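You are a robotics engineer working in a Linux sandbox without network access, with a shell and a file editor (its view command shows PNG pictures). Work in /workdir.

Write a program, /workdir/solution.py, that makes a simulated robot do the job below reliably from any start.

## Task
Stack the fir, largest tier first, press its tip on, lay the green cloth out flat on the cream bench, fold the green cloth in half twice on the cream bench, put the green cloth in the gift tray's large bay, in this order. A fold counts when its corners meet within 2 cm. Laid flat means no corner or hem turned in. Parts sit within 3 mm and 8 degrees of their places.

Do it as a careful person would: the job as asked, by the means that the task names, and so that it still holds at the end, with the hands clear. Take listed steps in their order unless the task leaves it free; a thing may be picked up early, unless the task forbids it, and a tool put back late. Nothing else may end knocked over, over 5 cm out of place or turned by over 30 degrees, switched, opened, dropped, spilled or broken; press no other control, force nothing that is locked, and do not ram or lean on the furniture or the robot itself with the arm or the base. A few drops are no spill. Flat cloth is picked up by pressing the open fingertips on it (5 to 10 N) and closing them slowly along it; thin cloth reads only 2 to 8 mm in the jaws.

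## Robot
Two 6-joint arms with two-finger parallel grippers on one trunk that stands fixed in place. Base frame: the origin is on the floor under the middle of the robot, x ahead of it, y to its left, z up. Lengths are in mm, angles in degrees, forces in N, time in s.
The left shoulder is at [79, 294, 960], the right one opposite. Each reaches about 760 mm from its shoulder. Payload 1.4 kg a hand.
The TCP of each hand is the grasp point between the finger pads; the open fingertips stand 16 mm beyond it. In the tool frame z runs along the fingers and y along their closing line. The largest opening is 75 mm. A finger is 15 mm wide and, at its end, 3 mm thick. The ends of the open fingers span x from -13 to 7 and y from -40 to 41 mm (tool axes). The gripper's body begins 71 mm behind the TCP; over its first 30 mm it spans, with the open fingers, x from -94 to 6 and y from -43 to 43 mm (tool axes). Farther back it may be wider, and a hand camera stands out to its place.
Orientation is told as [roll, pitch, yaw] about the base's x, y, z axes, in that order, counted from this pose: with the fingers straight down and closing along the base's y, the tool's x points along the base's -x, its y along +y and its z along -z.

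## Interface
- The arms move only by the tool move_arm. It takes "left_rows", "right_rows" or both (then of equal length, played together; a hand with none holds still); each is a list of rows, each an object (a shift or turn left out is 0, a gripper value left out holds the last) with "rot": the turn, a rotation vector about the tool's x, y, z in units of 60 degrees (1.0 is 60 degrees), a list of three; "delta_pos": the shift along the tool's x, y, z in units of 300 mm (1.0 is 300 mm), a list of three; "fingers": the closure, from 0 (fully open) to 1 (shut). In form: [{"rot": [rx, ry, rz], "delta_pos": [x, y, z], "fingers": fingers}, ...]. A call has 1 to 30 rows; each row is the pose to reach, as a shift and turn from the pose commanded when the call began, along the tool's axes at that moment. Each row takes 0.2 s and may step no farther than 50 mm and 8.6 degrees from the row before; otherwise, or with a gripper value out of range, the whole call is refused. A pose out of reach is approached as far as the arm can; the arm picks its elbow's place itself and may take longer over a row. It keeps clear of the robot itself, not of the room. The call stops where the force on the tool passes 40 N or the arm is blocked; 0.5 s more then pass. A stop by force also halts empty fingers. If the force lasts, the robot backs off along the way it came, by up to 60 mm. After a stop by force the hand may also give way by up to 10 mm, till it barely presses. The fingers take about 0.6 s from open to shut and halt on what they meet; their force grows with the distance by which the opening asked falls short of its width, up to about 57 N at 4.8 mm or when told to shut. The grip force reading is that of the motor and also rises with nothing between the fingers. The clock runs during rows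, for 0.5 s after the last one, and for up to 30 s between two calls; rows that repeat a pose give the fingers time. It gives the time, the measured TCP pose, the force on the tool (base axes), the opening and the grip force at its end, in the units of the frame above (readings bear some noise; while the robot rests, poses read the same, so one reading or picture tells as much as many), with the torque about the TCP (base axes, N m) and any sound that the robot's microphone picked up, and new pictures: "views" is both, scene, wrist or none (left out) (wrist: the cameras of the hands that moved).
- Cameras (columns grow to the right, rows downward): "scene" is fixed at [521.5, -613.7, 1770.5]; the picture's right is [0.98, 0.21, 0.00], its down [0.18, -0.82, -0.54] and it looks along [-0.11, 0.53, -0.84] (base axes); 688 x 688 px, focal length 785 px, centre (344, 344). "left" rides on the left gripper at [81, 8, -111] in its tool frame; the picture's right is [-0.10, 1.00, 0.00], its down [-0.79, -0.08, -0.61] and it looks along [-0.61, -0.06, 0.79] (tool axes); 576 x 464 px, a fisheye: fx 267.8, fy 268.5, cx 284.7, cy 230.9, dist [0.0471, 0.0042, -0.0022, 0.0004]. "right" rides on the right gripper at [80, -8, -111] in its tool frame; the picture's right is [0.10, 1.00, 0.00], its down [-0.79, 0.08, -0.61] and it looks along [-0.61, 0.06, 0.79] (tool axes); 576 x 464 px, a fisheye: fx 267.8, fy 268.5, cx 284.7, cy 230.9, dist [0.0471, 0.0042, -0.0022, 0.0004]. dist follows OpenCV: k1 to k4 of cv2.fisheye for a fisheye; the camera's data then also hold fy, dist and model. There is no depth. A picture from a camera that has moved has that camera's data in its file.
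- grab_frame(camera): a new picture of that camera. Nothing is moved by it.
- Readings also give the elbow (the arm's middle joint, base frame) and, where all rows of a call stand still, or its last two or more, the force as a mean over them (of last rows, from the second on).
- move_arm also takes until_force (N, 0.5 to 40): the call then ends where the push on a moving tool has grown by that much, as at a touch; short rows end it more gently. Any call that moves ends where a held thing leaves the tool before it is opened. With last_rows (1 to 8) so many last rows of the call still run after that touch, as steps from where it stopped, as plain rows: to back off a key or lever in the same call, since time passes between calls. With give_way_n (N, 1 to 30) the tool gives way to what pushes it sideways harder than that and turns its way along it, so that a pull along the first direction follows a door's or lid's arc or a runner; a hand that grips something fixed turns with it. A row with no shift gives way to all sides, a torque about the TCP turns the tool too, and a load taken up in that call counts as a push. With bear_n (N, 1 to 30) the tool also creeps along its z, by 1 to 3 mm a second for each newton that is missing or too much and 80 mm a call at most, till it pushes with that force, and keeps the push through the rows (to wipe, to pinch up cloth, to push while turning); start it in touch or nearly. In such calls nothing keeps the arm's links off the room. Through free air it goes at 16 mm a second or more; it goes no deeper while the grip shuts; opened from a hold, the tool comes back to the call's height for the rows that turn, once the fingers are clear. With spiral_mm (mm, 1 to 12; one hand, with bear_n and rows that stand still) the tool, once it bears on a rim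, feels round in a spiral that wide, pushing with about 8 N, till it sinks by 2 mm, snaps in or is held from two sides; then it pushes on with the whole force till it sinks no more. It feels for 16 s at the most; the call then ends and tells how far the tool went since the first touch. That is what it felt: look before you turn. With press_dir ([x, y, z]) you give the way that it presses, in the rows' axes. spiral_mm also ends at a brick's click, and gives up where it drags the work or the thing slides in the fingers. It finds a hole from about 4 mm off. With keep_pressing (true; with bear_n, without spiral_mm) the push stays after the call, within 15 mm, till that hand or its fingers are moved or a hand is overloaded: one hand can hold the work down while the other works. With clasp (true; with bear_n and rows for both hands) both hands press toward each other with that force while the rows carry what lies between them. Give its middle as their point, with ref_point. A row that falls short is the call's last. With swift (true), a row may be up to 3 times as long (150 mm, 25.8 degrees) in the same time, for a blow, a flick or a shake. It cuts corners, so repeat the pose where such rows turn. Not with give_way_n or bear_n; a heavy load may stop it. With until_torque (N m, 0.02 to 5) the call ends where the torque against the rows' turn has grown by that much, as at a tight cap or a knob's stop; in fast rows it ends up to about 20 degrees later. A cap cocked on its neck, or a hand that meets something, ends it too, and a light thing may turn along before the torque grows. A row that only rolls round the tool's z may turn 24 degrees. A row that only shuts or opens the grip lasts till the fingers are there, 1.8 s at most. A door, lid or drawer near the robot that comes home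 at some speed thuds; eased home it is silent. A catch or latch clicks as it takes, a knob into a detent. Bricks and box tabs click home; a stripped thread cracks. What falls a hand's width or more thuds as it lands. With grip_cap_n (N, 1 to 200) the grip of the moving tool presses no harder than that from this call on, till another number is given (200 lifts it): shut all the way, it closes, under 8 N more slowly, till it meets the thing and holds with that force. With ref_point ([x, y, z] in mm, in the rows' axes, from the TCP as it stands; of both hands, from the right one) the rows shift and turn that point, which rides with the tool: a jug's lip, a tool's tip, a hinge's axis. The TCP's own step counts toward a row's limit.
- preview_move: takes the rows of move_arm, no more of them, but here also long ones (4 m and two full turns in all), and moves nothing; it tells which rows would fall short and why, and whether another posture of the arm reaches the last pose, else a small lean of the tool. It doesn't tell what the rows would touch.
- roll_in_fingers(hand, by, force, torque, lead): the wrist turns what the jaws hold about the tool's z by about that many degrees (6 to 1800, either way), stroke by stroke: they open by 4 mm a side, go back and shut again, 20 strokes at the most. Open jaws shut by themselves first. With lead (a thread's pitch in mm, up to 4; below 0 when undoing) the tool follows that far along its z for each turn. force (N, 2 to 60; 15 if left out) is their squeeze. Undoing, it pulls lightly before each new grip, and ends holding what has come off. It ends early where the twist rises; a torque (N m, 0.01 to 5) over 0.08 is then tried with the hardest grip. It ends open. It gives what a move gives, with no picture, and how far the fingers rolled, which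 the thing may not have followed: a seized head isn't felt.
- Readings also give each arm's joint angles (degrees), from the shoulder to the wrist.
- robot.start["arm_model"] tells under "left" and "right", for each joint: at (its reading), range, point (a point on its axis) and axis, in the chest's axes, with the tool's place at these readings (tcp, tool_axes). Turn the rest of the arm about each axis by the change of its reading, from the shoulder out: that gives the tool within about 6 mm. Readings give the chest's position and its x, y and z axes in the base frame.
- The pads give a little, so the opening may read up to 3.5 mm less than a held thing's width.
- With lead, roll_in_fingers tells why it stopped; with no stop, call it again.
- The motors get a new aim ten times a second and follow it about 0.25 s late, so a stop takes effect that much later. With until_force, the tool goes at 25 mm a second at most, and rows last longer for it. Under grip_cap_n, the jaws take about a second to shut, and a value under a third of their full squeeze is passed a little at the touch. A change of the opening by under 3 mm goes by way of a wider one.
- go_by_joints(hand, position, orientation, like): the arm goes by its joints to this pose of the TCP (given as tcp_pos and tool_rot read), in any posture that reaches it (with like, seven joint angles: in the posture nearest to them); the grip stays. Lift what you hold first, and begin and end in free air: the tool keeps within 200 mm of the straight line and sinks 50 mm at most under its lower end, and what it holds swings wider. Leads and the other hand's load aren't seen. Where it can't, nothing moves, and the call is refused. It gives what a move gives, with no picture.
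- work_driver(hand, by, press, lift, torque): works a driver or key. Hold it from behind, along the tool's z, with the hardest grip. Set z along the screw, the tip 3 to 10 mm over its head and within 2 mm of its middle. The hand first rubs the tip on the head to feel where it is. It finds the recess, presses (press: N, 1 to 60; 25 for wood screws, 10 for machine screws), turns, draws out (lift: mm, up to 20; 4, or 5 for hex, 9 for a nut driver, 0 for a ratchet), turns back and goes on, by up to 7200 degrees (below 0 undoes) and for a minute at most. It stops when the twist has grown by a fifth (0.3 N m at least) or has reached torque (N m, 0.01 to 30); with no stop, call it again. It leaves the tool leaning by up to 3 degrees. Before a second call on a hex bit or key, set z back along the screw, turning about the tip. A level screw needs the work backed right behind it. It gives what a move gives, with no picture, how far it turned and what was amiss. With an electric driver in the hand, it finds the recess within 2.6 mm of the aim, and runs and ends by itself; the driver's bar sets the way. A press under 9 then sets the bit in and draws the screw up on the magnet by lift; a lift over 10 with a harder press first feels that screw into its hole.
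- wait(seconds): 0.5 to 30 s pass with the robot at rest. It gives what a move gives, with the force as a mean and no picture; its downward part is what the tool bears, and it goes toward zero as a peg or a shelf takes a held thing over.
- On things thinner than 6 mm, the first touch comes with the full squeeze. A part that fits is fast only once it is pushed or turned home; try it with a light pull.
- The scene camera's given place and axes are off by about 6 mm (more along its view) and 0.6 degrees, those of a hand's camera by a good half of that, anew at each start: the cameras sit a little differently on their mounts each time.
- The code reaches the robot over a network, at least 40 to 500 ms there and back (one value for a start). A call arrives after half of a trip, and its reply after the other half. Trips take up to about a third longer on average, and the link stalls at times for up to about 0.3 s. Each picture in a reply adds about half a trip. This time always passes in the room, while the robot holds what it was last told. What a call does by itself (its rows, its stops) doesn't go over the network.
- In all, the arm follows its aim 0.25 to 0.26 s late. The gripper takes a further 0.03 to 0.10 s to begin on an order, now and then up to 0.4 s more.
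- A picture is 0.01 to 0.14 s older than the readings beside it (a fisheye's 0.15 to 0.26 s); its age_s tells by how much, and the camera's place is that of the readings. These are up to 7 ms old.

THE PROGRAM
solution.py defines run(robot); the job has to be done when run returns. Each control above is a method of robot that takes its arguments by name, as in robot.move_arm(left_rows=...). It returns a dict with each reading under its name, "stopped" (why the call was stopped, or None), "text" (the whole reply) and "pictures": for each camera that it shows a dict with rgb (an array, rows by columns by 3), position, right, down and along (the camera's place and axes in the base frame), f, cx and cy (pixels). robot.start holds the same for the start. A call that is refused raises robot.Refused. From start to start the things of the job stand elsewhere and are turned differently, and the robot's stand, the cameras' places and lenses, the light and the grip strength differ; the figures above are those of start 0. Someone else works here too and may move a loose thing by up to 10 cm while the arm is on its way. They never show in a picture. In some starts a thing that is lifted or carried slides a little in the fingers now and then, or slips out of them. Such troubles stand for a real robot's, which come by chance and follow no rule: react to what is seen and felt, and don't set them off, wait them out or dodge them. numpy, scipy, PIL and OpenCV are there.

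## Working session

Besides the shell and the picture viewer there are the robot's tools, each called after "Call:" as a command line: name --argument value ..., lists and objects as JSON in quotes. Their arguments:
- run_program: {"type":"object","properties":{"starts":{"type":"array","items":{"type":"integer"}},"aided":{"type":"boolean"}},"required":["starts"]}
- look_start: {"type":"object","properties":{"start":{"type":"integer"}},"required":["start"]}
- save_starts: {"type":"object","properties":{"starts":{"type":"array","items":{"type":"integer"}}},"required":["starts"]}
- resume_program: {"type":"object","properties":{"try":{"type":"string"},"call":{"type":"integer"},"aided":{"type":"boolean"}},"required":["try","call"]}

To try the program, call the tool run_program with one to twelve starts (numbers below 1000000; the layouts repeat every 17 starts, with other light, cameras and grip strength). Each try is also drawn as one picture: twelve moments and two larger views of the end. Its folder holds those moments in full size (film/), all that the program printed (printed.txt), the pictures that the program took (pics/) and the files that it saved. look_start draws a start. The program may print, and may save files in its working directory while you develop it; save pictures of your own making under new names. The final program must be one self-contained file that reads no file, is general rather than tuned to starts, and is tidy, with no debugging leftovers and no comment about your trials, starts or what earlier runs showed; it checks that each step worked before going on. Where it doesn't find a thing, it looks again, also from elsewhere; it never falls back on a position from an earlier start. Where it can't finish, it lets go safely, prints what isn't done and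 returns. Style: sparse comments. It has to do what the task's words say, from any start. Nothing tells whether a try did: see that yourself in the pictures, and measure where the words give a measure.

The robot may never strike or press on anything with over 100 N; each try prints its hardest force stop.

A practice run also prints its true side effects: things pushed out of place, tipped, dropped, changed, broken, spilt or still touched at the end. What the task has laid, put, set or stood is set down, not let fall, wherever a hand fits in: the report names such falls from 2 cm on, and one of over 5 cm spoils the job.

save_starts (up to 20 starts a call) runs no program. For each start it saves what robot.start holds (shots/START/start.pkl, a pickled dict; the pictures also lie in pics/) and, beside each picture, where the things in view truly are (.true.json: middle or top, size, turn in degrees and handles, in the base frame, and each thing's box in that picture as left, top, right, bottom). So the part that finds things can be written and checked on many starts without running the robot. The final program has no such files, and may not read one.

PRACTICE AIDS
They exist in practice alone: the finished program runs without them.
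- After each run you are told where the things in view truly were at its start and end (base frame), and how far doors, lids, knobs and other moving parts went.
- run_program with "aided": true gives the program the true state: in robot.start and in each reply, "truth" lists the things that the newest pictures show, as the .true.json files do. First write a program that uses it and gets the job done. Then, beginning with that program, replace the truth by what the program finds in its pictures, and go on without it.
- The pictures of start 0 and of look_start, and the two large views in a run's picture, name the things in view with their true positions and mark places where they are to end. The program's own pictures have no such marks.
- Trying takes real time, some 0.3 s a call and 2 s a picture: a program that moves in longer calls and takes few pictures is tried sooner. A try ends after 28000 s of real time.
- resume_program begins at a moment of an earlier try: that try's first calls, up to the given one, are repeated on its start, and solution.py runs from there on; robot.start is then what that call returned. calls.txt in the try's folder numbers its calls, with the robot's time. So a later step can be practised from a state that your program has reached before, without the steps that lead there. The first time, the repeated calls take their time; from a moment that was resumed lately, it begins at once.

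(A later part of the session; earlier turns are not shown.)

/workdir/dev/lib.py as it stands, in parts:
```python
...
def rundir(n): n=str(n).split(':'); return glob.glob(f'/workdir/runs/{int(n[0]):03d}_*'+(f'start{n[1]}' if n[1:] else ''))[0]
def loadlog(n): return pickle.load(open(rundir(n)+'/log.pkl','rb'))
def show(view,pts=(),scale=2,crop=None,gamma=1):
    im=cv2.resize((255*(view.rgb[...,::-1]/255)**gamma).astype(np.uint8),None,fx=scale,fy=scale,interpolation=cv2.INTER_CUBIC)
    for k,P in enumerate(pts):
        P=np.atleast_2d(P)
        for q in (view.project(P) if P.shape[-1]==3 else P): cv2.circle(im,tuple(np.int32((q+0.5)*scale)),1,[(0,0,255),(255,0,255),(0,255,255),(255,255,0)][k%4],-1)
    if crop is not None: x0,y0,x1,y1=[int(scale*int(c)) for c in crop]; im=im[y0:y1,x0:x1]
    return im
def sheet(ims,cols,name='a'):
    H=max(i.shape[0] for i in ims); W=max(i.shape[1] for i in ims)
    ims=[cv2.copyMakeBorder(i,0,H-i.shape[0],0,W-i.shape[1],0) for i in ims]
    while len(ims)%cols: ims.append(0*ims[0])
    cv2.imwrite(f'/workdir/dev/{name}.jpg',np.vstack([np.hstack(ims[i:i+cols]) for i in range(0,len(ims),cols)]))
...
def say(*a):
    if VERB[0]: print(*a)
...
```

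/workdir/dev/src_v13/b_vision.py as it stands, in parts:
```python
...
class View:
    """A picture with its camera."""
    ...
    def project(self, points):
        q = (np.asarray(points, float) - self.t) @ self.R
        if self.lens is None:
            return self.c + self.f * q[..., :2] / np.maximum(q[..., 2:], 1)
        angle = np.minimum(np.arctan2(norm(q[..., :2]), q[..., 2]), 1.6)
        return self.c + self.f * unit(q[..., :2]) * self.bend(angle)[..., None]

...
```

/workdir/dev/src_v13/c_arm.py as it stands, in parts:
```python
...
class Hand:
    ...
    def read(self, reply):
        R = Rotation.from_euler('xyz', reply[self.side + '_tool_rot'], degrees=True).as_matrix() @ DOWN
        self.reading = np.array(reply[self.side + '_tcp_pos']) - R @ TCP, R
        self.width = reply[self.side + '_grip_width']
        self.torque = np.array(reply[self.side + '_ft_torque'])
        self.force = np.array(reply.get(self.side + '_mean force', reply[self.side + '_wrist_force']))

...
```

```bash
cd /workdir; cat src/e_fir.py
```

```text
# ----------------------------------------------------------------- the fir

class Part:
    """A turned piece, as rings of (radius, height)."""

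    def __init__(self, name, *rings):
        self.name, self.radius, self.height = name, rings[0][0], rings[-1][1]
        circle = heading(np.arange(0, 360, 5))
        self.points = np.vstack([at(radius * circle, z) for radius, z in rings])

    def outline(self, view, base, R=np.eye(3), swell=0.0):
        scale = 1 + swell / self.radius
        pixels = view.project(base + (self.points * [scale, scale, 1]) @ R.T)
        normals = heading(np.arange(0, 360, 10))
        return pixels[(pixels @ normals.T).argmax(0)], normals


TIERS = [Part(name + ' tier', (radius, 0.0), (radius, 6.7), (radius - 9, 17.0)) for name, radius in
         (('largest', 29.0), ('large', 25.7), ('middle', 22.5), ('small', 19.2), ('smallest', 16.0))]
TIP = Part('tip', (13.0, 0.0), (13.0, 10.0), (1.0, 31.0))
FOOT = Part('foot', (42.0, 0.0), (42.0, 14.0))
POST_RADIUS = 4.0
POST_TOP_Z = TRAY_FLOOR_Z + 128
FIRST_SEAT_Z = TRAY_FLOOR_Z + 35
FIR_ENVELOPE = ((30, FIRST_SEAT_Z + 30), (23, FIRST_SEAT_Z + 62), (16, FIRST_SEAT_Z + 118))


def fit_part(view, part, centre, spread=3.0):
    """Where a part stands on the bench, how much wider it looks than it is, and how well it fits."""
    def draw(x):
        return part.outline(view, at(centre + x[:2], BENCH_Z), swell=x[2])

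    x, _, matched = fit_edges(view.red, view.blind, draw, np.diag([spread ** 2, spread ** 2, 4.0]), 12, noise=0.5)
    return centre + x[:2], x[2], matched.mean()


def green_spots(view):
    """Middle and radius of each small round green thing, taken to stand on the bench."""
    spots, green = [], cv2.GaussianBlur(view.green, (0, 0), 1.0)
    # The higher levels part neighbours that touch in the picture; the cloth's squares are too pale for them.
    for level, core in ((0.06, 0.17), (0.14, 0.35), (0.3, 0.37)):
        for contour in cv2.findContours(np.uint8(green > level), cv2.RETR_EXTERNAL, cv2.CHAIN_APPROX_NONE)[0]:
            if len(contour) < 16 or cv2.contourArea(contour) < 30:
                continue
            points = view.cast(contour[:, 0], BENCH_Z + 4)
            away = unit(points.mean(0) - view.t[:2])
            depth, across = points @ away, points @ perp(away)
            radius = np.ptp(across) / 2
            centre = (depth.min() + radius) * away + (across.min() + radius) * perp(away)
            if not 9 < radius < 38 or np.ptp(depth) > 130 or any(norm(centre - spot) < 15 for spot, _ in spots):
                continue
            fits = [(part, *fit_part(view, part, centre)) for part in TIERS + [TIP] if -9.1 < part.radius - radius < 5]
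            part, centre, swell, quality = max(fits, key=lambda fit: fit[3] - 0.1 * abs(fit[2]))
            inside = cv2.fillPoly(np.zeros(green.shape, np.uint8), [contour], 1) > 0
            if quality > 0.6 and np.percentile(green[inside], 85) > core and view.blind[inside].mean() < 0.3:
                spots.append((centre, part.radius + swell + 0.4))
    return spots


def find_foot(view, tray):
    """The middle of the dark red disc in the tray, or None."""
    cells = place(tray, grid(-TRAY_SIZE / 2, TRAY_SIZE / 2, 2.0))
    redness = np.float32(view.sample(view.green, at(cells, TRAY_FLOOR_Z + FOOT.height)))
    redness = np.float32(redness < np.median(redness) - 0.07)
    disc = np.float32(cv2.getStructuringElement(cv2.MORPH_ELLIPSE, (41, 41)))
    cover = cv2.filter2D(redness, -1, disc / disc.sum(), borderType=cv2.BORDER_CONSTANT)
    if cover.max() < 0.3:
        return None
    centre = cells[np.unravel_index(cover.argmax(), cover.shape)]
    x = fit_edges(view.grey, view.blind, lambda x: FOOT.outline(view, at(centre + x, TRAY_FLOOR_Z)), 9 * np.eye(2), 20)[0]
    return centre + x


def find_post_top(view, guess):
    """The middle of the post's pale end in a hand's view, or None."""
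    cells = guess + grid([-16, -16], [16, 16], 0.5)
    plan = np.log(np.maximum(view.sample(view.red, at(cells, POST_TOP_Z)), 0) + 30)
    circle = heading(np.arange(0, 360, 15))
    index = grid([0, 0], plan.shape, 1)[..., None, ::-1]
    drop = pick(plan, index + circle * 2 * (POST_RADIUS - 1.2)) - pick(plan, index + circle * 2 * (POST_RADIUS + 1.2))
    score = np.clip(drop, -0.3, 0.3).mean(-1)
    centre = cells[np.unravel_index(score.argmax(), score.shape)]

    def draw(x):
        rim = at(centre + x[:2] + (POST_RADIUS + x[2]) * circle, POST_TOP_Z)
        return view.project(rim), view.normals(rim, -circle)

    x, _, matched = fit_edges(view.red, view.blind, draw, np.diag([0.5, 0.5, 0.04]), 15, noise=0.5)
    say('   post top', centre + x[:2], 'from', guess, round(score.max(), 2), matched.mean(), round(x[2], 2))  #dev
    return centre + x[:2] if score.max() > 0.15 and matched.mean() > 0.7 else None


def stray_blobs(view, known):
    """Small green patches beside some known (part, base): their rough place, and their outline's pixels with a mark where it is cut."""
    covered = np.zeros(view.blind.shape, np.uint8)
    for part, base in known:
        cv2.fillConvexPoly(covered, np.int32(np.rint(part.outline(view, base, swell=2.0)[0])), 1)
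    covered = (cv2.dilate(covered, np.ones((5, 5))) > 0) | view.blind
    cut = cv2.dilate(np.uint8(covered), np.ones((5, 5))) > 0
    green = cv2.GaussianBlur(view.green, (0, 0), 1.0)
    peak = cv2.dilate(green, np.ones((9, 9)))
    mask = cv2.morphologyEx(np.uint8((green > np.clip(0.45 * peak, 0.07, 0.16)) & ~covered), cv2.MORPH_OPEN, np.ones((3, 3)))
    blobs = []
    for contour in cv2.findContours(mask, cv2.RETR_EXTERNAL, cv2.CHAIN_APPROX_NONE)[0]:
        points = view.cast(contour[:, 0], BENCH_Z + 18)
        if 200 < area(points) < 6000 and pick(peak, contour[:, 0]).max() > 0.17:
            blobs.append((centroid(points), contour[:, 0], pick(cut, contour[:, 0])))
    return blobs


def fit_fallen(part, sightings):
    """Base and axis of a part that may lie any way up, from its blobs in several views."""
    normals = heading(np.arange(0, 360, 10))
    extremes = [(pixels @ normals.T).argmax(0) for _, _, pixels, _ in sightings]

    def pose(x):
        R = turn([x[3], x[4], 0])
        return x[:3] - 8 * R[:, 2], R

    def misfit(x):
        return np.concatenate([(dot(part.outline(view, *pose(x))[0] - pixels[k], normals) + x[5])[~cut[k]]
                               for (view, _, pixels, cut), k in zip(sightings, extremes)] + [2 * x[5:]])

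    def cost(fit):
        """Outlines hardly tell a tier's top from its bottom; the place of the hole does."""
        base, R = pose(fit.x)
        holes = [view.sample(view.rgb[..., 1] - view.rgb[..., 0], [base + part.height * R[:, 2] * ((view.t - base) @ R[:, 2] > 0)])
                 for view, *_ in sightings]
        return (fit.cost + 5) * (1 if part is TIP else np.mean(np.maximum(holes, 0)) + 10)

    guess = at(np.mean([spot for _, spot, _, _ in sightings], 0), BENCH_Z + 18)
    fits = [least_squares(misfit, [*guess, *tilt * heading(azimuth), 0], loss='cauchy', x_scale=[1, 1, 1, 4, 4, 1], ftol=1e-3)
            for tilt in (20, 100, 165) for azimuth in range(0, 360, 60)]
    say('   fallen', len(sightings), [(round(f.cost), round(cost(f)), round(norm(f.x[3:5]))) for f in sorted(fits, key=cost)[:16:3]])  #dev
    # Its shaded underside makes a part seem to lie higher than it does.
    return pose(min(fits, key=cost).x - [0, 0, 2, 0, 0, 0])


class Fir:
    """Stacks the tiers on the post and presses the tip on."""

    # Leaning back, the gripper's body passes beside the post and the camera looks down it.
    THREADING_LEANS = (-21, -17, -25)
    FETCHING_LEANS = (0, 15, 28, 36, 42, 46, 49)
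    SIGHT_OFFSET = 1.3  # a held part lies this much nearer to the camera's side than its outline shows

    def __init__(self, cell):
        self.cell = cell
        self.loose = TIERS + [TIP]

    def build(self):
        cell = self.cell
        self.survey(cell.camera)
        seat = FIRST_SEAT_Z
        for part in TIERS + [TIP]:
            for attempt in range(8):
                felt = self.mount(part, seat)
                if felt and self.seen_seated(seat):
                    break
                for hand in cell.hands:
                    if hand.load:
                        hand.load = 0.0
                        self.rescue(part, hand.pose[0][:2])
                self.survey()
                if attempt > 2 or part not in cell.parts:
                    self.rescue(part, cell.parts.pop(part, cell.post))
                if part not in cell.parts and (felt or self.seen_seated(seat)):
                    break
            else:
                raise Failed(f'the {part.name} is not on the fir')
            self.loose.remove(part)
            seat += part.height
        if 'snap' not in cell.heard:
            raise Failed('the tip did not snap onto the post')

    def survey(self, view=None):
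        """Find the foot and the loose parts; a hand looks for what the scene camera misses."""
        cell = self.cell
        view = view or cell.overlook(cell.bench_points())
        cell.parts = {}
        cell.note_tray(view)
        self.note_foot(view)
        self.note_parts(view, self.loose)
        cell.warm_up(cell.right)
        for hand, x, y, lean in ((cell.right, 400, -80, 22), (cell.right, 300, -200, 0), (cell.right, 420, -330, 25),
                                 (cell.left, 380, 60, 15), (cell.left, 380, 280, 15)):
            missing = [part for part in self.loose if part not in cell.parts]
            if not missing and cell.post is not None:
                break
            cell.warm_up(hand)
            cell.make_way(cell.other(hand))
            p = np.array([x, cell.bench[1] + y, 940.0])
            cell.travel(hand, p, attitude(bearing(p - SHOULDER[hand.side]), lean), 75, views='wrist')
            view = cell.glance(hand)
            self.note_foot(view)
            self.note_parts(view, missing)
        say('survey', cell.post, {p.name: c for p, c in cell.parts.items()})  #dev
        if cell.post is None:
            raise Failed("the fir's foot was not found")

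    def note_foot(self, view):
        if self.cell.post is None:
            self.cell.post = find_foot(view, self.cell.tray)

    def note_parts(self, view, parts, near=None):
        """Tell some parts in a view by their size. Returns those seen."""
        cell = self.cell
        taken = [centre for part, centre in cell.parts.items() if part not in parts]
        spots = [(centre, radius) for centre, radius in green_spots(view)
                 if cell.on_bench(centre, -10) and (near is None or norm(centre - near) < 130)
                 and all(norm(centre - other) > 25 for other in taken) and not self.behind_post(view, centre)]
        say('   spots', [(np.round(c, 1).tolist(), round(float(r), 1)) for c, r in spots])  #dev
        if not spots:
            return []
        misfit = np.array([[abs(part.radius - radius) / (3 if norm(cell.parts.get(part, 0) - centre) < 15 else 1)
                            for centre, radius in spots] for part in parts])
        seen = {parts[i]: spots[j][0] for i, j in zip(*linear_sum_assignment(np.minimum(misfit, 3) ** 2))
                if misfit[i, j] < (2.5 if near is None else 1.2)}
        cell.parts = {part: centre for part, centre in cell.parts.items()
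                      if all(norm(centre - other) > 15 for other in seen.values())} | seen
        return list(seen)

    def behind_post(self, view, centre):
        if self.cell.post is None:
            return False
        stack = np.array([[*self.cell.post, FIRST_SEAT_Z + 17 * k, 8] for k in range(7 - len(self.loose))])
        return screened(view.t, at(centre, BENCH_Z + 8), stack)

    @staticmethod
    def hold_pose(centre, z, R):
        """The pose at which the fingertips' lowest corner is level with a part's base, on its diameter."""
        return at(centre, z) - lowest_corner(R) * [0.3, 0.3, 1], R

    def best_attitude(self, hand, part, centre, leans, heights, prefer=None):
        """The merit and rotation of the roomiest way to hold a part at some heights over a place."""
        cell, best = self.cell, (-np.inf, None)
        radial = bearing(centre - SHOULDER[hand.side][:2])
        for rank, lean in enumerate(leans):
            for twist in range(-110, 111, 10):
                R = attitude(radial + twist, lean)
                poses = [self.hold_pose(centre, z, R) for z in heights]
                spare = min(slack(hand.side, *pose) for pose in poses)
                if spare < -8:
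                    continue
                room = min(cell.clearance(hand, *pose, self.opening(part), centre, alone=True) for pose in poses)
                merit = min(room, 16) + 0.4 * min(spare, 12) - 1.5 * rank - 0.03 * abs(twist - (prefer or 0))
                if room > 3 and merit > best[0] and all(hand.reaches(*pose) for pose in poses):
                    best = merit, R
        return best

    @staticmethod
    def opening(part):
        return min(75.0, 2 * part.radius + 20)

    def mount(self, part, seat):
        cell, hand = self.cell, self.cell.right
        if part not in cell.parts:
            return False
        heights = (BENCH_Z, BENCH_Z + 45, BENCH_Z + 80)
        R = self.best_attitude(hand, part, cell.parts[part], self.THREADING_LEANS, heights, 50)[1]
        if R is None:
            if not self.fetch(part):
                return False
            R = self.best_attitude(hand, part, cell.parts[part], self.THREADING_LEANS, heights, 50)[1]
        held = R is not None and self.pick_up(hand, part, R)
        return held and self.thread(hand, part, held, seat)

    def fetch(self, part):
        """Bring a part that lies awkwardly to a free place where the right hand can take it."""
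        cell = self.cell
        heights = (BENCH_Z, BENCH_Z + 45)
        ways = [(*self.best_attitude(hand, part, cell.parts[part], self.FETCHING_LEANS + self.THREADING_LEANS, heights), hand)
                for hand in cell.hands]
        _, R, hand = max(ways, key=lambda way: way[0] + 3 * (way[2] is cell.right))
        if R is None:
            self.rake(part)
            return False
        cell.warm_up(hand)
        spot, there = self.free_place(hand, part, np.degrees(np.arcsin(-R[2, 0])), cell.parts[part])
        say('fetch', part.name, hand.side, spot)  #dev
        return self.pick_up(hand, part, R) and self.put_down(hand, part, spot, there)

    def rake(self, part):
        """Draw a part that cannot be grasped where it stands a little way, under the shut fingertips."""
        cell, centre = self.cell, self.cell.parts[part]
        others = np.array([other for other in cell.parts.values() if other is not centre] + [cell.post])
        options = []
        for hand in cell.hands:
            radial = bearing(centre - SHOULDER[hand.side][:2])
            top = at(centre + 6 * heading(radial), BENCH_Z + part.height - 3 * (part is TIP))
            for lean, spin, veer in itertools.product(range(0, 71, 7), (90, -90), range(-180, 180, 20)):
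< truncated lines 292-323 >
...elf.best_attitude(cell.right, part, spot, self.THREADING_LEANS[:1], heights, 50)[0] > 16:
                return spot, R
        raise Failed(f'there is no free place for the {part.name}')

    def holds(self, hand, part):
        return -5 < hand.width - 2 * part.radius < 2

    def put_down(self, hand, part, spot, R):
        cell = self.cell
        cell.travel(hand, *self.hold_pose(spot, BENCH_Z + 42, R), step=30)
        kept = self.holds(hand, part)
        if kept:
            cell.press({hand: self.hold_pose(spot, BENCH_Z, R)}, 2.0)
            cell.grip(hand, self.opening(part))
            cell.glide(hand, *self.hold_pose(spot, BENCH_Z + 45, R), step=20)
            cell.parts[part], hand.load = spot, 0.0
        return kept

    def pick_up(self, hand, part, R):
        """Take a part by its rim. Returns its base and axes in the hand's frame, or None."""
        cell = self.cell
        cell.make_way(cell.other(hand))
        planned = cell.parts[part]
        say('pick', part.name, hand.side, planned, Rotation.from_matrix(R @ DOWN).as_euler('xyz', degrees=True))  #dev
        cell.travel(hand, *self.hold_pose(planned, BENCH_Z + 45 + max(0, -70 * R[2, 0]), R), 75, views='wrist')
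        if part not in self.note_parts(cell.glance(hand), self.loose, planned) or norm(cell.parts[part] - planned) > 12:
            return None
        centre = cell.parts[part]
        if cell.clearance(hand, *self.hold_pose(centre, BENCH_Z, R), self.opening(part), centre) < 0:
            return None
        del cell.parts[part]
        cell.glide(hand, *self.hold_pose(centre, BENCH_Z + 36, R), self.opening(part))
        cell.press({hand: self.hold_pose(centre, BENCH_Z, R)}, 2.0)
        cell.drive({hand: [(*hand.aim, gap) for gap in (2 * part.radius + 3, 0, 0)]})
        p, grasp = hand.pose
        if self.holds(hand, part):
            cell.glide(hand, *self.hold_pose(centre, BENCH_Z + 45, R), step=15)
        if not self.holds(hand, part):
            cell.grip(hand, self.opening(part))
            cell.glide(hand, *self.hold_pose(centre, BENCH_Z + 45, R), step=20)
            return None
        hand.load = part.radius
        return (at(centre, BENCH_Z) - at(p, self.hold_pose(centre, BENCH_Z, R)[0][2])) @ grasp * [1, 0, 1], grasp.T

    def see_held(self, view, part, held):
        """The held part's base in the hand's frame as the hand's view shows it, or None."""
        (p, R), (base, axes) = view.hand, held

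        def draw(x):
            return part.outline(view, p + R @ base + at(x, 0.0), R @ axes, x[2])

        x, _, matched = fit_edges(view.red, view.blind, draw, np.diag([6.0, 6.0, 0.3]), 12, noise=0.5)
        say('   held', base, x, round(matched.mean(), 2))  #dev
        return base + at(x[:2] + self.SIGHT_OFFSET * unit(R[:2, 0]), 0.0) @ R if matched.mean() > 0.5 else None

    def sight(self, hand, part, held, R):
        """Look at the post's end and the held part in one picture. Returns the part's base, or None."""
        cell = self.cell
        for aside in (48, 60, 40):
            spot = cell.post - aside * unit(R[:2, 0])
            cell.travel(hand, at(spot, POST_TOP_Z + 14) - R @ held[0], R, step=30, views='wrist')
            if not self.holds(hand, part):
                return None
            view = cell.glance(hand)
            base, top = self.see_held(view, part, held), find_post_top(view, cell.post)
            stash(cell, 'sight', view, post=cell.post, top=top, held=held, base=base, part=part.name)  #dev
            if top is None:
                foot = find_foot(view, cell.tray)
                cell.post = cell.post if foot is None else foot
            else:
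                cell.post = top
                if base is not None:
                    return base
        return None

    def thread(self, hand, part, held, seat):
        """Slide a held part down the post and let go of it on its seat."""
        cell = self.cell
        lean = np.degrees(np.arcsin(-held[1][0, 2]))
        R = self.best_attitude(hand, part, cell.post, [lean], (seat, POST_TOP_Z + 15), 50)[1]
        if R is None:
            raise Failed('the post is out of reach')
        R = turn(np.degrees(np.cross(R @ held[1][:, 2], UP))) @ R

        def over(z):
            return at(cell.post, z) - R @ base, R

        def height():
            p, now = hand.pose
            return (p + now @ base)[2]

        for attempt in range(5):
            base = self.sight(hand, part, held, R)
            if base is None:
                break
            cell.follow({hand: [over(POST_TOP_Z + 12), over(POST_TOP_Z + 6)]}, step=14, rest=2, views='wrist')
            cell.glance(hand)
            nudge = 1.5 * heading(120 * attempt) * (attempt > 1)
            for _ in range(5):
                off = cell.post + nudge - (hand.pose[0] + hand.pose[1] @ base)[:2]
                say('   off', off)  #dev
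                if norm(off) < 0.6:
                    break
                cell.drive({hand: [(hand.aim[0] + at(0.8 * off, 0.0), hand.aim[1], 0)]})
            drop = height() - POST_TOP_Z + 6
            cell.drive({hand: [(hand.aim[0] - k * drop * UP, hand.aim[1], 0) for k in (0.25, 0.5, 0.75, 1, 1, 1)]})
            if self.press_home(hand, over(seat), height) if part is TIP else self.slide_down(hand, part, over, height, seat):
                cell.glide(hand, *over(height()))
                cell.grip(hand, self.opening(part))
                hand.load = 0.0
                cell.glide(hand, *over(POST_TOP_Z + 35), step=25)
                return True
            cell.glide(hand, *over(POST_TOP_Z + 14), step=10)
        if self.holds(hand, part):
            self.put_down(hand, part, *self.free_place(hand, part, lean, cell.post))
        return False

    def slide_down(self, hand, part, over, height, seat):
        """Lower a tier to its seat. A hand that lags on the first steps has met the post's end."""
        for z in (POST_TOP_Z - 11, POST_TOP_Z - 17, seat - 1.5, seat - 6):
            self.cell.glide(hand, *over(z), step=10, rest=2)
            if not self.holds(hand, part) or z > seat and height() > z + 2.8:
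                say('NOTE miss')  #dev
                return False
            if height() < seat + 4:
                break
        return height() < seat + 8

    def press_home(self, hand, pose, height):
        """Push the tip down till it snaps. Once it is low on the post it is never lifted, as the fir would come along."""
        cell, (p, R) = self.cell, pose
        for force in range(5, 41, 5):
            snapped = 'snap' in cell.heard
            cell.glide(hand, *hand.pushing(p, R, force), step=3, rest=2)
            if snapped or force >= 10 and height() > POST_TOP_Z - 4.5 and 'snap' not in cell.heard:
                break
            p = p + (pose[0] - hand.pose[0]) * [0.7, 0.7, 0]
        return 'snap' in cell.heard or height() < POST_TOP_Z - 8

    def seen_seated(self, seat):
        """Whether the scene camera sees the post covered just over a seat."""
        cell = self.cell
        across = perp(unit(cell.post - cell.camera.t[:2]))
        points = at(along(cell.post - 6 * across, cell.post + 6 * across, 1), seat + 3)
        view = cell.overlook(points)
        say('   seated', view.sample(view.green, points).min())  #dev
        return view.sample(view.green, points).min() > 0.06

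    def blobs(self, view):
        """What a view shows beside the stacked parts and those known to stand on the bench."""
        cell = self.cell
        known = [(part, at(centre, BENCH_Z)) for part, centre in cell.parts.items()]
        known += [(part, at(cell.post, FIRST_SEAT_Z + 17 * k)) for k, part in enumerate(TIERS + [TIP]) if part not in self.loose[1:]]
        return [blob for blob in stray_blobs(view, known) if cell.on_bench(blob[0], -10)]

    def rescue(self, part, spot):
        """Look for a part that may have fallen near a spot, and see that it stands upright and free on the bench."""
        cell = self.cell
        say('rescue', part.name, spot)  #dev
        for _ in range(6):
            pose = self.locate(part, spot)
            if pose is None:
                return
            spot, tilt = pose[0][:2], angle_between(pose[1][:, 2], UP)
            say('LOCATED', pose[0] + pose[1][:, 2] * part.height / 2, round(tilt), true_part(cell, part))  #dev
            if tilt < 15 and pose[0][2] < BENCH_Z + 6 and (np.abs(local(cell.tray, spot)) - TRAY_SIZE / 2).max() > part.radius + 8:
                cell.parts[part] = spot
                return
            spot = self.set_upright(part, *pose)
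            cell.note_tray(cell.overlook(cell.bench_points()))

    def locate(self, part, spot):
        """Look at a part from above and from several sides. Returns its base and rotation, or None."""
        cell, sightings = self.cell, []

        def note(view, reach):
            near = [blob for blob in self.blobs(view) if norm(blob[0] - spot) < reach]
            sightings.extend((view, *blob) for blob in sorted(near, key=lambda blob: norm(blob[0] - spot))[:1])
            stash(cell, 'fallen', view, spot=spot, pixels=near and sightings[-1][2:], part=part.name, post=cell.post, parts={p.name: c for p, c in cell.parts.items()}, true=true_part(cell, part))  #dev

        note(cell.peer(spot), 250)
        if not sightings:
            note(cell.overlook(cell.bench_points()), np.inf)
            if not sightings:
                return None
            spot = sightings.pop()[1]
            note(cell.peer(spot), 55)
        spot = sightings[0][1] if sightings else spot
        hand = cell.left if spot[1] > 120 else cell.right
        cell.make_way(cell.other(hand))
        radial = bearing(spot - SHOULDER[hand.side][:2])
        for side in (-90, -30, 30, 90):
            for yaw, (short, z) in itertools.product(radial + side + np.array([0, -20, 20]), ((115, 835), (60, 860), (150, 900))):
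                p, R = at(spot - short * heading(yaw), float(z)), attitude(yaw, 8)
                if slack(hand.side, *hand.roughly(p, R)) > 4 and cell.clearance(hand, p, R, 75) > 20:
                    cell.travel(hand, p, R, 75, views='wrist')
                    note(cell.glance(hand), 55)
                    break
        return fit_fallen(part, sightings) if len(sightings) > 1 else None

    def fallen_grips(self, hand, part, base, axes):
        """Ways to take a fallen part across its rim or its faces, as (merit, hand, position, rotation, width)."""
        cell, axis = self.cell, axes[:, 2]
        floor = TRAY_FLOOR_Z if (np.abs(local(cell.tray, base)) < TRAY_SIZE / 2).all() else BENCH_Z
        spans = [(across, base + 4 * axis, 2 * part.radius, (6, 2)) for across in at(heading(np.arange(0, 360, 15)), 0.0) @ axes.T]
        if part is not TIP:
            spans += [(across, base + part.height / 2 * axis, part.height, (3, 15 - part.radius)) for across in (axis, -axis)]
        for across, middle, width, depths in (span for span in spans if abs(span[0][2]) < 0.8):
            down = unit(across * across[2] - UP)
            for lean, depth in itertools.product(range(-32, 53, 7), depths):
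                R = np.column_stack([np.cross(across, down), across, down]) @ turn([0, -lean, 0])
                p = middle + depth * R[:, 2]
                spare = slack(hand.side, *hand.roughly(p + np.outer([0, 50], UP), np.array([R, R]))).min()
                if spare < 3:
                    continue
                balls, room = hand_balls(p, R, width + 8), cell.clearance(hand, p, R, width + 8, alone=True)
                sunk = -min(lowest(balls) - floor, pillar_gap(balls, cell.post, FOOT.radius, TRAY_FLOOR_Z + FOOT.height), 0)
                askew = max(angle_between(axis, -R[:, 2]) - 32 + 10 * unit(axis @ R[:, :2])[0], 0)
                if room > -3 and sunk < 3:
                    yield min(room, 8) - 2 * sunk + 2 * (depth == depths[0]) + 0.2 * min(spare, 15) - 0.2 * askew, hand, p, R, width

    def righting_pose(self, hand, spot, points, axis, gap):
        """The pose that sets a body on a spot with its axis as nearly up as may be; both are given in the hand's frame."""
        body = hand_balls(np.zeros(3), np.eye(3), gap)
        tips = norm(body[:, [0, 2]]) < 25
        for tilt in np.linspace(min(angle_between(axis, -UP), 65), 0, 27):
            R = DOWN @ turn(tilt * unit(np.cross(UP, axis)))
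            heights, bottom = body[:, :3] @ R[2] - body[:, 3], (points @ R[2]).min()
            p = at(spot, BENCH_Z - min(bottom, heights[tips].min()))
            turns = [turn(yaw * UP) @ R for yaw in range(0, 360, 15) if heights[~tips].min() > bottom + 3]
            merits = [min(self.cell.clearance(hand, p, R, gap), *(slack(hand.side, *hand.roughly(p + z * UP, R)) for z in (0, 50)))
                      for R in turns]
            if max(merits, default=0) > 5:
                return p, turns[np.argmax(merits)]
        raise Failed('a fallen part cannot be set down')

    def set_upright(self, part, base, axes):
        """Take a fallen part and set it down on a free place, turned toward upright. Returns where it is."""
        cell = self.cell
        grips = [grip for hand in cell.hands for grip in self.fallen_grips(hand, part, base, axes)]
        if not grips:
            raise Failed(f'the fallen {part.name} is out of reach')
        _, hand, p, R, width = max(grips, key=lambda grip: grip[0] + 2 * (grip[1] is cell.right))
        say('   grip', hand.side, round(_, 1), p, Rotation.from_matrix(R @ DOWN).as_euler('xyz', degrees=True), width)  #dev
        cell.warm_up(hand)
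        cell.make_way(cell.other(hand))
        above = p + 50 * UP + 15 * at(unit(base[:2] - cell.post), 0.0), R
        cell.travel(hand, *above, width + 10, views='wrist')
        cell.glance(hand)
        cell.follow({hand: [(p - 12 * R[:, 2] + 12 * UP, R), (p, R)]}, step=8, rest=2)
        cell.glide(hand, 2 * p - hand.pose[0], R, rest=1)
        cell.drive({hand: [(*hand.aim, gap) for gap in (width, 0, 0)]})
        cell.glide(hand, *above, step=8, rest=1)
        if hand.width < 8:
            return base[:2]
        hand.load, axis, gap = part.radius, axes[:, 2] @ R, hand.width + 14
        spot = self.free_place(hand, part, 0, base[:2])[0]
        p, R = self.righting_pose(hand, spot, (base - p + part.points @ axes.T) @ R, axis, gap)
        say('   righting', round(angle_between(R @ axis, UP)), hand.width)  #dev
        cell.travel(hand, p + 40 * UP, R, step=30)
        aim = cell.press({hand: (p, R)}, 2.0)[hand][0]
        if angle_between(R @ axis, UP) > 50:
            # Held lightly and dragged on its edge, it tips over in the fingers.
            cell.grip(hand, 0, grip_cap_n=3)
            cell.glide(hand, *hand.pushing(aim - 0.7 * part.radius * at(unit(R[:2] @ axis), 0.1), R, 3), step=3, rest=1)
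        cell.grip(hand, gap, grip_cap_n=200)
        hand.load = 0.0
        cell.follow({hand: [(p - 20 * R[:, 2] + 5 * UP, R), (p + 50 * UP, R)]}, step=12)
        return spot
```

```bash
cd /workdir; grep -v '^ *\. \|glance\|RESTATE\|off \[' runs/053_start92/say.txt | sed -n '14,48p' | cut -c1-210; echo ------; grep -v '^ *\. \|glance\|RESTATE\|off \[' runs/053_start100/say.txt | sed -n '12,50p' | cut -c1-190; sed -n '/def rake/,/def holds/p' src/e_fir.py
```

```text
   spots [([509.5, -52.0], 14.9)]
survey [363. -183.9] {'largest tier': array([636.6, -21.1]), 'large tier': array([539.1, 25.3]), 'small tier': array([441., 63.]), 'smallest tier': array([342.5, -66.2]), 'tip': array([319.7, 58.9])}
fetch largest tier right [477.1 -70.9]
pick largest tier right [636.6 -21.1] [0. -42. 15.8]
   spots [([636.7, -21.6], 29.5)]
pick largest tier right [477.1 -70.9] [0. 21. 118.8]
   spots [([538.1, -32.0], 16.1), ([478.7, -71.3], 29.5)]
   held [-3. 0. 3.9] [-0.4 0.5 0.7] 0.92
   post top [362.8 -184.5] from [363. -183.9] 0.3 1.0 -0.13
   seated 0.3345645
fetch large tier right [417. -51.3]
pick large tier right [539.1 25.3] [-0. -28. 54.2]
   spots [([440.6, 62.1], 19.4), ([539.0, 24.6], 26.1), ([538.1, -32.1], 16.3)]
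pick large tier right [417. -51.3] [0. 21. 124.9]
   spots [([356.6, -91.3], 11.3), ([420.3, -50.8], 26.1), ([538.2, -32.4], 16.1)]
   held [-4.5 0. 3.3] [-0.3 -1.4 0.4] 0.86
   post top [362.9 -184.6] from [362.8 -184.5] 0.3 1.0 -0.15
   seated 0.32555878
   tray fit 0.99 1.0
   tray [-0. 0.3 -0. ]
   spots [([538.0, -31.7], 15.7), ([319.6, 58.9], 12.5), ([441.0, 63.1], 19.1), ([342.5, -65.9], 15.9)]
   spots [([536.2, -30.2], 16.1)]
   spots [([539.2, -32.4], 15.2)]
   spots [([538.0, -31.9], 15.2)]
   spots [([538.7, -33.5], 15.4)]
   spots [([538.9, -33.8], 14.9)]
survey [362.9 -184.6] {'small tier': array([441. , 63.1]), 'smallest tier': array([342.5, -65.9]), 'tip': array([319.6, 58.9])}
rescue middle tier [362.9 -184.6]
   fallen 5 [(22, 615, 5), (22, 615, 5), (22, 616, 365), (22, 616, 5), (25, 1699, 174), (26, 1719, 186)]
LOCATED [537.2 -32.6 748.6] 5 (array([349.1, -69.9, 748. ]), 0)
pick middle tier right [537.9 -32.4] [0. 21. 139.3]
   spots [([538.4, -31.6], 16.3)]
   tray fit 0.99 1.0
   tray [0. 0.3 -0. ]
   spots [([538.0, -31.8], 15.7), ([319.6, 58.9], 12.4), ([441.0, 63.0], 19.1), ([342.5, -66.0], 15.9)]
------
   spots [([401.2, -57.0], 29.3)]
   held [-3.4 -0. 3.7] [-0.5 0.7 0.5] 0.97
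   post top [367.1 -187.4] from [365.6 -186.8] 0.3 1.0 -0.16
   seated 0.28343916
fetch large tier left [482.4 -75.6]
pick large tier left [650.4 45.6] [0. -42. -23.3]
   spots [([616.3, -70.1], 13.2), ([651.1, 47.1], 26.5)]
   tray fit 0.99 1.0
   tray [-0.3 0.3 0. ]
   spots [([616.4, -71.0], 12.4), ([714.1, -25.1], 25.6), ([550.6, 20.7], 18.9), ([311.3, -30.2], 22.2), ([448.9, 36.5], 15.5)]
survey [367.1 -187.4] {'large tier': array([714.1, -25.1]), 'middle tier': array([311.3, -30.2]), 'small tier': array([550.6, 20.7]), 'smallest tier': array([448.9, 36.5]), 'tip': array([616
rake right [719.6 -22.8 757. ] [657.5 -3.6 757. ] 49
   tray fit 0.99 1.0
   tray [-0.3 0.3 -0. ]
   spots [([616.4, -71.0], 12.4), ([713.9, -25.1], 25.6), ([550.5, 20.7], 18.9), ([311.3, -30.2], 22.2), ([448.9, 36.5], 15.5)]
survey [367.1 -187.4] {'large tier': array([713.9, -25.1]), 'middle tier': array([311.3, -30.2]), 'small tier': array([550.5, 20.7]), 'smallest tier': array([448.9, 36.5]), 'tip': array([616
rake right [719.4 -22.8 757. ] [657.3 -3.6 757. ] 49
   tray fit 0.99 1.0
   tray [-0.3 0.3 -0. ]
   spots [([616.3, -70.9], 12.4), ([713.2, -25.6], 25.6), ([550.5, 20.8], 18.9), ([311.3, -30.2], 22.2), ([448.9, 36.5], 15.4)]
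survey [367.1 -187.4] {'large tier': array([713.2, -25.6]), 'middle tier': array([311.3, -30.2]), 'small tier': array([550.5, 20.8]), 'smallest tier': array([448.9, 36.5]), 'tip': array([616
rake right [718.8 -23.2 757. ] [656.7 -4. 757. ] 49
   tray fit 0.99 1.0
   tray [-0.3 0.3 -0. ]
   spots [([616.3, -70.9], 12.4), ([713.2, -25.6], 25.7), ([550.5, 20.7], 18.9), ([311.3, -30.2], 22.2), ([448.9, 36.5], 15.4)]
survey [367.1 -187.4] {'large tier': array([713.2, -25.6]), 'middle tier': array([311.3, -30.2]), 'small tier': array([550.5, 20.7]), 'smallest tier': array([448.9, 36.5]), 'tip': array([616
rescue large tier [713.2 -25.6]
   seated -0.07742123
   tray fit 0.99 1.0
   tray [-0.3 0.3 -0. ]
   spots [([616.4, -70.9], 12.4), ([713.2, -25.6], 25.7), ([550.5, 20.7], 18.9), ([311.3, -30.2], 22.2), ([448.9, 36.5], 15.4)]
survey [367.1 -187.4] {'large tier': array([713.2, -25.6]), 'middle tier': array([311.3, -30.2]), 'small tier': array([550.5, 20.7]), 'smallest tier': array([448.9, 36.5]), 'tip': array([616
rescue large tier [713.2 -25.6]
   seated -0.05520846
   tray fit 0.99 1.0
   tray [-0.3 0.3 -0. ]
   spots [([616.3, -70.9], 12.4), ([713.2, -25.6], 25.7), ([550.5, 20.7], 18.8), ([311.3, -30.2], 22.2), ([448.9, 36.5], 15.4)]
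survey [367.1 -187.4] {'large tier': array([713.2, -25.6]), 'middle tier': array([311.3, -30.2]), 'small tier': array([550.5, 20.7]), 'smallest tier': array([448.9, 36.5]), 'tip': array([616
rescue large tier [713.2 -25.6]
    def rake(self, part):
        """Draw a part that cannot be grasped where it stands a little way, under the shut fingertips."""
        cell, centre = self.cell, self.cell.parts[part]
        others = np.array([other for other in cell.parts.values() if other is not centre] + [cell.post])
        options = []
        for hand in cell.hands:
            radial = bearing(centre - SHOULDER[hand.side][:2])
            top = at(centre + 6 * heading(radial), BENCH_Z + part.height - 3 * (part is TIP))
            for lean, spin, veer in itertools.product(range(0, 71, 7), (90, -90), range(-180, 180, 20)):
                R, shift = attitude(radial, lean) @ turn([0, 0, spin]), 65 * heading(radial + veer)
                poses = [(top + at(k * shift, z), R) for k, z in ((0, 25.0), (0, 0.0), (1, 0.0), (1, 30.0))]
                if (min(slack(hand.side, *hand.roughly(*pose)) for pose in poses) > 1
                        and tray_gap(np.array([[*centre + shift, BENCH_Z, part.radius]]), cell.tray) > 10
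                        and all(cell.clearance(hand, *pose, 0, centre, alone=True) > 1 for pose in poses)):
                    room = cdist(along(centre + 0.3 * shift, centre + shift, 10), others).min()
                    effort = lean + norm(top - SHOULDER[hand.side])
                    options.append((2 * min(room, 75) - norm(centre + shift - [400, cell.bench[1] - 60]) - 0.2 * effort, hand, poses))
        if not options:
            return
        _, hand, poses = max(options, key=lambda option: option[0])
        say('rake', hand.side, poses[1][0], poses[2][0], round(angle_between(poses[0][1][:, 2], -UP)))  #dev
        cell.warm_up(hand)
        cell.make_way(cell.other(hand))
        cell.travel(hand, *poses[0], 0, views='wrist')
        cell.glance(hand)
        p, R = cell.press({hand: poses[1]}, 3)[hand]
        cell.glide(hand, *hand.pushing(p + poses[2][0] - poses[1][0], R, 3), step=8, rest=1)
        cell.glide(hand, *poses[3], step=15)

    def free_place(self, hand, part, lean, near):
        """A roomy place beside the tray, and the rotation with which the hand sets a part there."""
        cell, heights = self.cell, (BENCH_Z, BENCH_Z + 45)
        others = [centre for other, centre in cell.parts.items() if other is not part]
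        places = []
        for spot in place(cell.tray, grid([-100, TRAY_SIZE[1] / 2 + 45], [260, TRAY_SIZE[1] / 2 + 200], 20).reshape(-1, 2)):
            room = min([norm(spot - centre) for centre in others] + [110])
            if room > 66 and norm(spot - SHOULDER['right'][:2]) < 545:
                places.append((room - 0.1 * norm(spot - near), spot))
        for _, spot in sorted(places, key=lambda entry: -entry[0]):
            R = self.best_attitude(hand, part, spot, [lean], heights)[1]
            if R is not None and self.best_attitude(cell.right, part, spot, self.THREADING_LEANS[:1], heights, 50)[0] > 16:
                return spot, R
        raise Failed(f'there is no free place for the {part.name}')

    def holds(self, hand, part):
```

```bash
cd /workdir; grep -A12 -m1 '^rake' runs/053_start100/say.txt | cut -c1-170; cd dev; python3 - <<'E'
from lib import *
import re
log=loadlog('53:100'); L=open(rundir('53:100')+'/say.txt').read().split('\n'); i=next(k for k,l in enumerate(L) if l.startswith('rake')); n=int(L[i+1].split()[1])
for k in range(n,n+7): print(k,log[k][2]['right_joint angles'],log[k][2]['right_tcp_pos'],log[k][2]['text'][:0])
print([(j['range']) for j in log[0][2]['arm_model']['right']['joints']] if 'joints' in log[0][2]['arm_model']['right'] else log[0][2]['arm_model']['right'].keys())
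ims=[show(View(log[n][2]['pictures']['right']),[],1)]
l2=loadlog('53:92'); k=next(i for i,l in enumerate(l2) if l[0]=='grab_frame'); v=View(l2[k][2]['pictures']['scene']); q=v.project([400,-70,745.]); ims.append(show(v,[],3,(q[0]-100,q[1]-70,q[0]+100,q[1]+80)))
sheet(ims,2)
E
```

```text
rake right [719.6 -22.8 757. ] [657.5 -3.6 757. ] 49
  . 39 r t 84.2 n 20 [719.3 -23.4 782.3] e [-0.3 -0.6 0.3] F [-0.8 0. 0.5] w 0.0 
   glance right 19 / 19 twist [6.6 -9.9 -6.7 1.1 3.5 -0.2] x [-3. 2.4 -6.7 0.3 0.9 -0.1] sd [4.6 6.5 8. ] [2.9 4.2 1.9]
  . 40 r t 85.6 n 3 [719.3 -23.7 763. ] e [-0.3 -0.8 -1. ] F [-4. -1.4 1.1] w 0.0 
  . 41 r t 87.4 n 6 [720.8 -22.2 757.3] e [6.5 3.2 12.3] F [-2.4 -0.7 3.2] w 0.0 
  . 42 r t 90.0 n 10 [650.2 -6.9 743.2] e [-1.4 -0.2 -2.8] F [1.6 1.4 -0.8] w 0.0 
  . 43 r t 91.2 n 3 [658. -4.6 785.3] e [0.5 -1. -1.7] F [2.6 0.7 -1.6] w 0.0 
  . 44 r t 94.6 n 14 [277. -301.6 986. ] e [2. -1.7 1. ] F [0.8 -0.4 0.7] w 0.0 
   tray fit 0.99 1.0
   tray [-0.3 0.3 -0. ]
   spots [([616.4, -71.0], 12.4), ([713.9, -25.1], 25.6), ([550.5, 20.7], 18.9), ([311.3, -30.2], 22.2), ([448.9, 36.5], 15.5)]
survey [367.1 -187.4] {'large tier': array([713.9, -25.1]), 'middle tier': array([311.3, -30.2]), 'small tier': array([550.5, 20.7]), 'smallest tier': array([448.9, 36.5]
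rake right [719.4 -22.8 757. ] [657.3 -3.6 757. ] 49
39 [20.0, 74.1, 0.0, 49.1, 4.9, 89.3, 86.2] [701.0, -18.0, 798.8] 
40 [19.7, 76.1, 0.0, 48.1, 3.5, 89.3, 86.0] [703.8, -20.4, 786.1] 
41 [19.8, 77.6, 0.0, 46.5, 3.4, 89.3, 85.6] [705.2, -18.8, 780.3] 
42 [24.1, 64.6, 0.0, 75.7, -10.0, 92.7, 87.9] [634.2, -3.6, 765.5] 
43 [23.9, 60.0, 0.0, 76.2, -8.6, 92.3, 88.1] [641.1, -2.1, 807.2] 
44 [-0.5, -11.9, 0.0, 109.7, 71.4, 91.7, -3.5] [278.2, -309.4, 1000.5] Traceback (most recent call last):
  File "<stdin>", line 4, in <module>
KeyError: 'right_joint angles'
```

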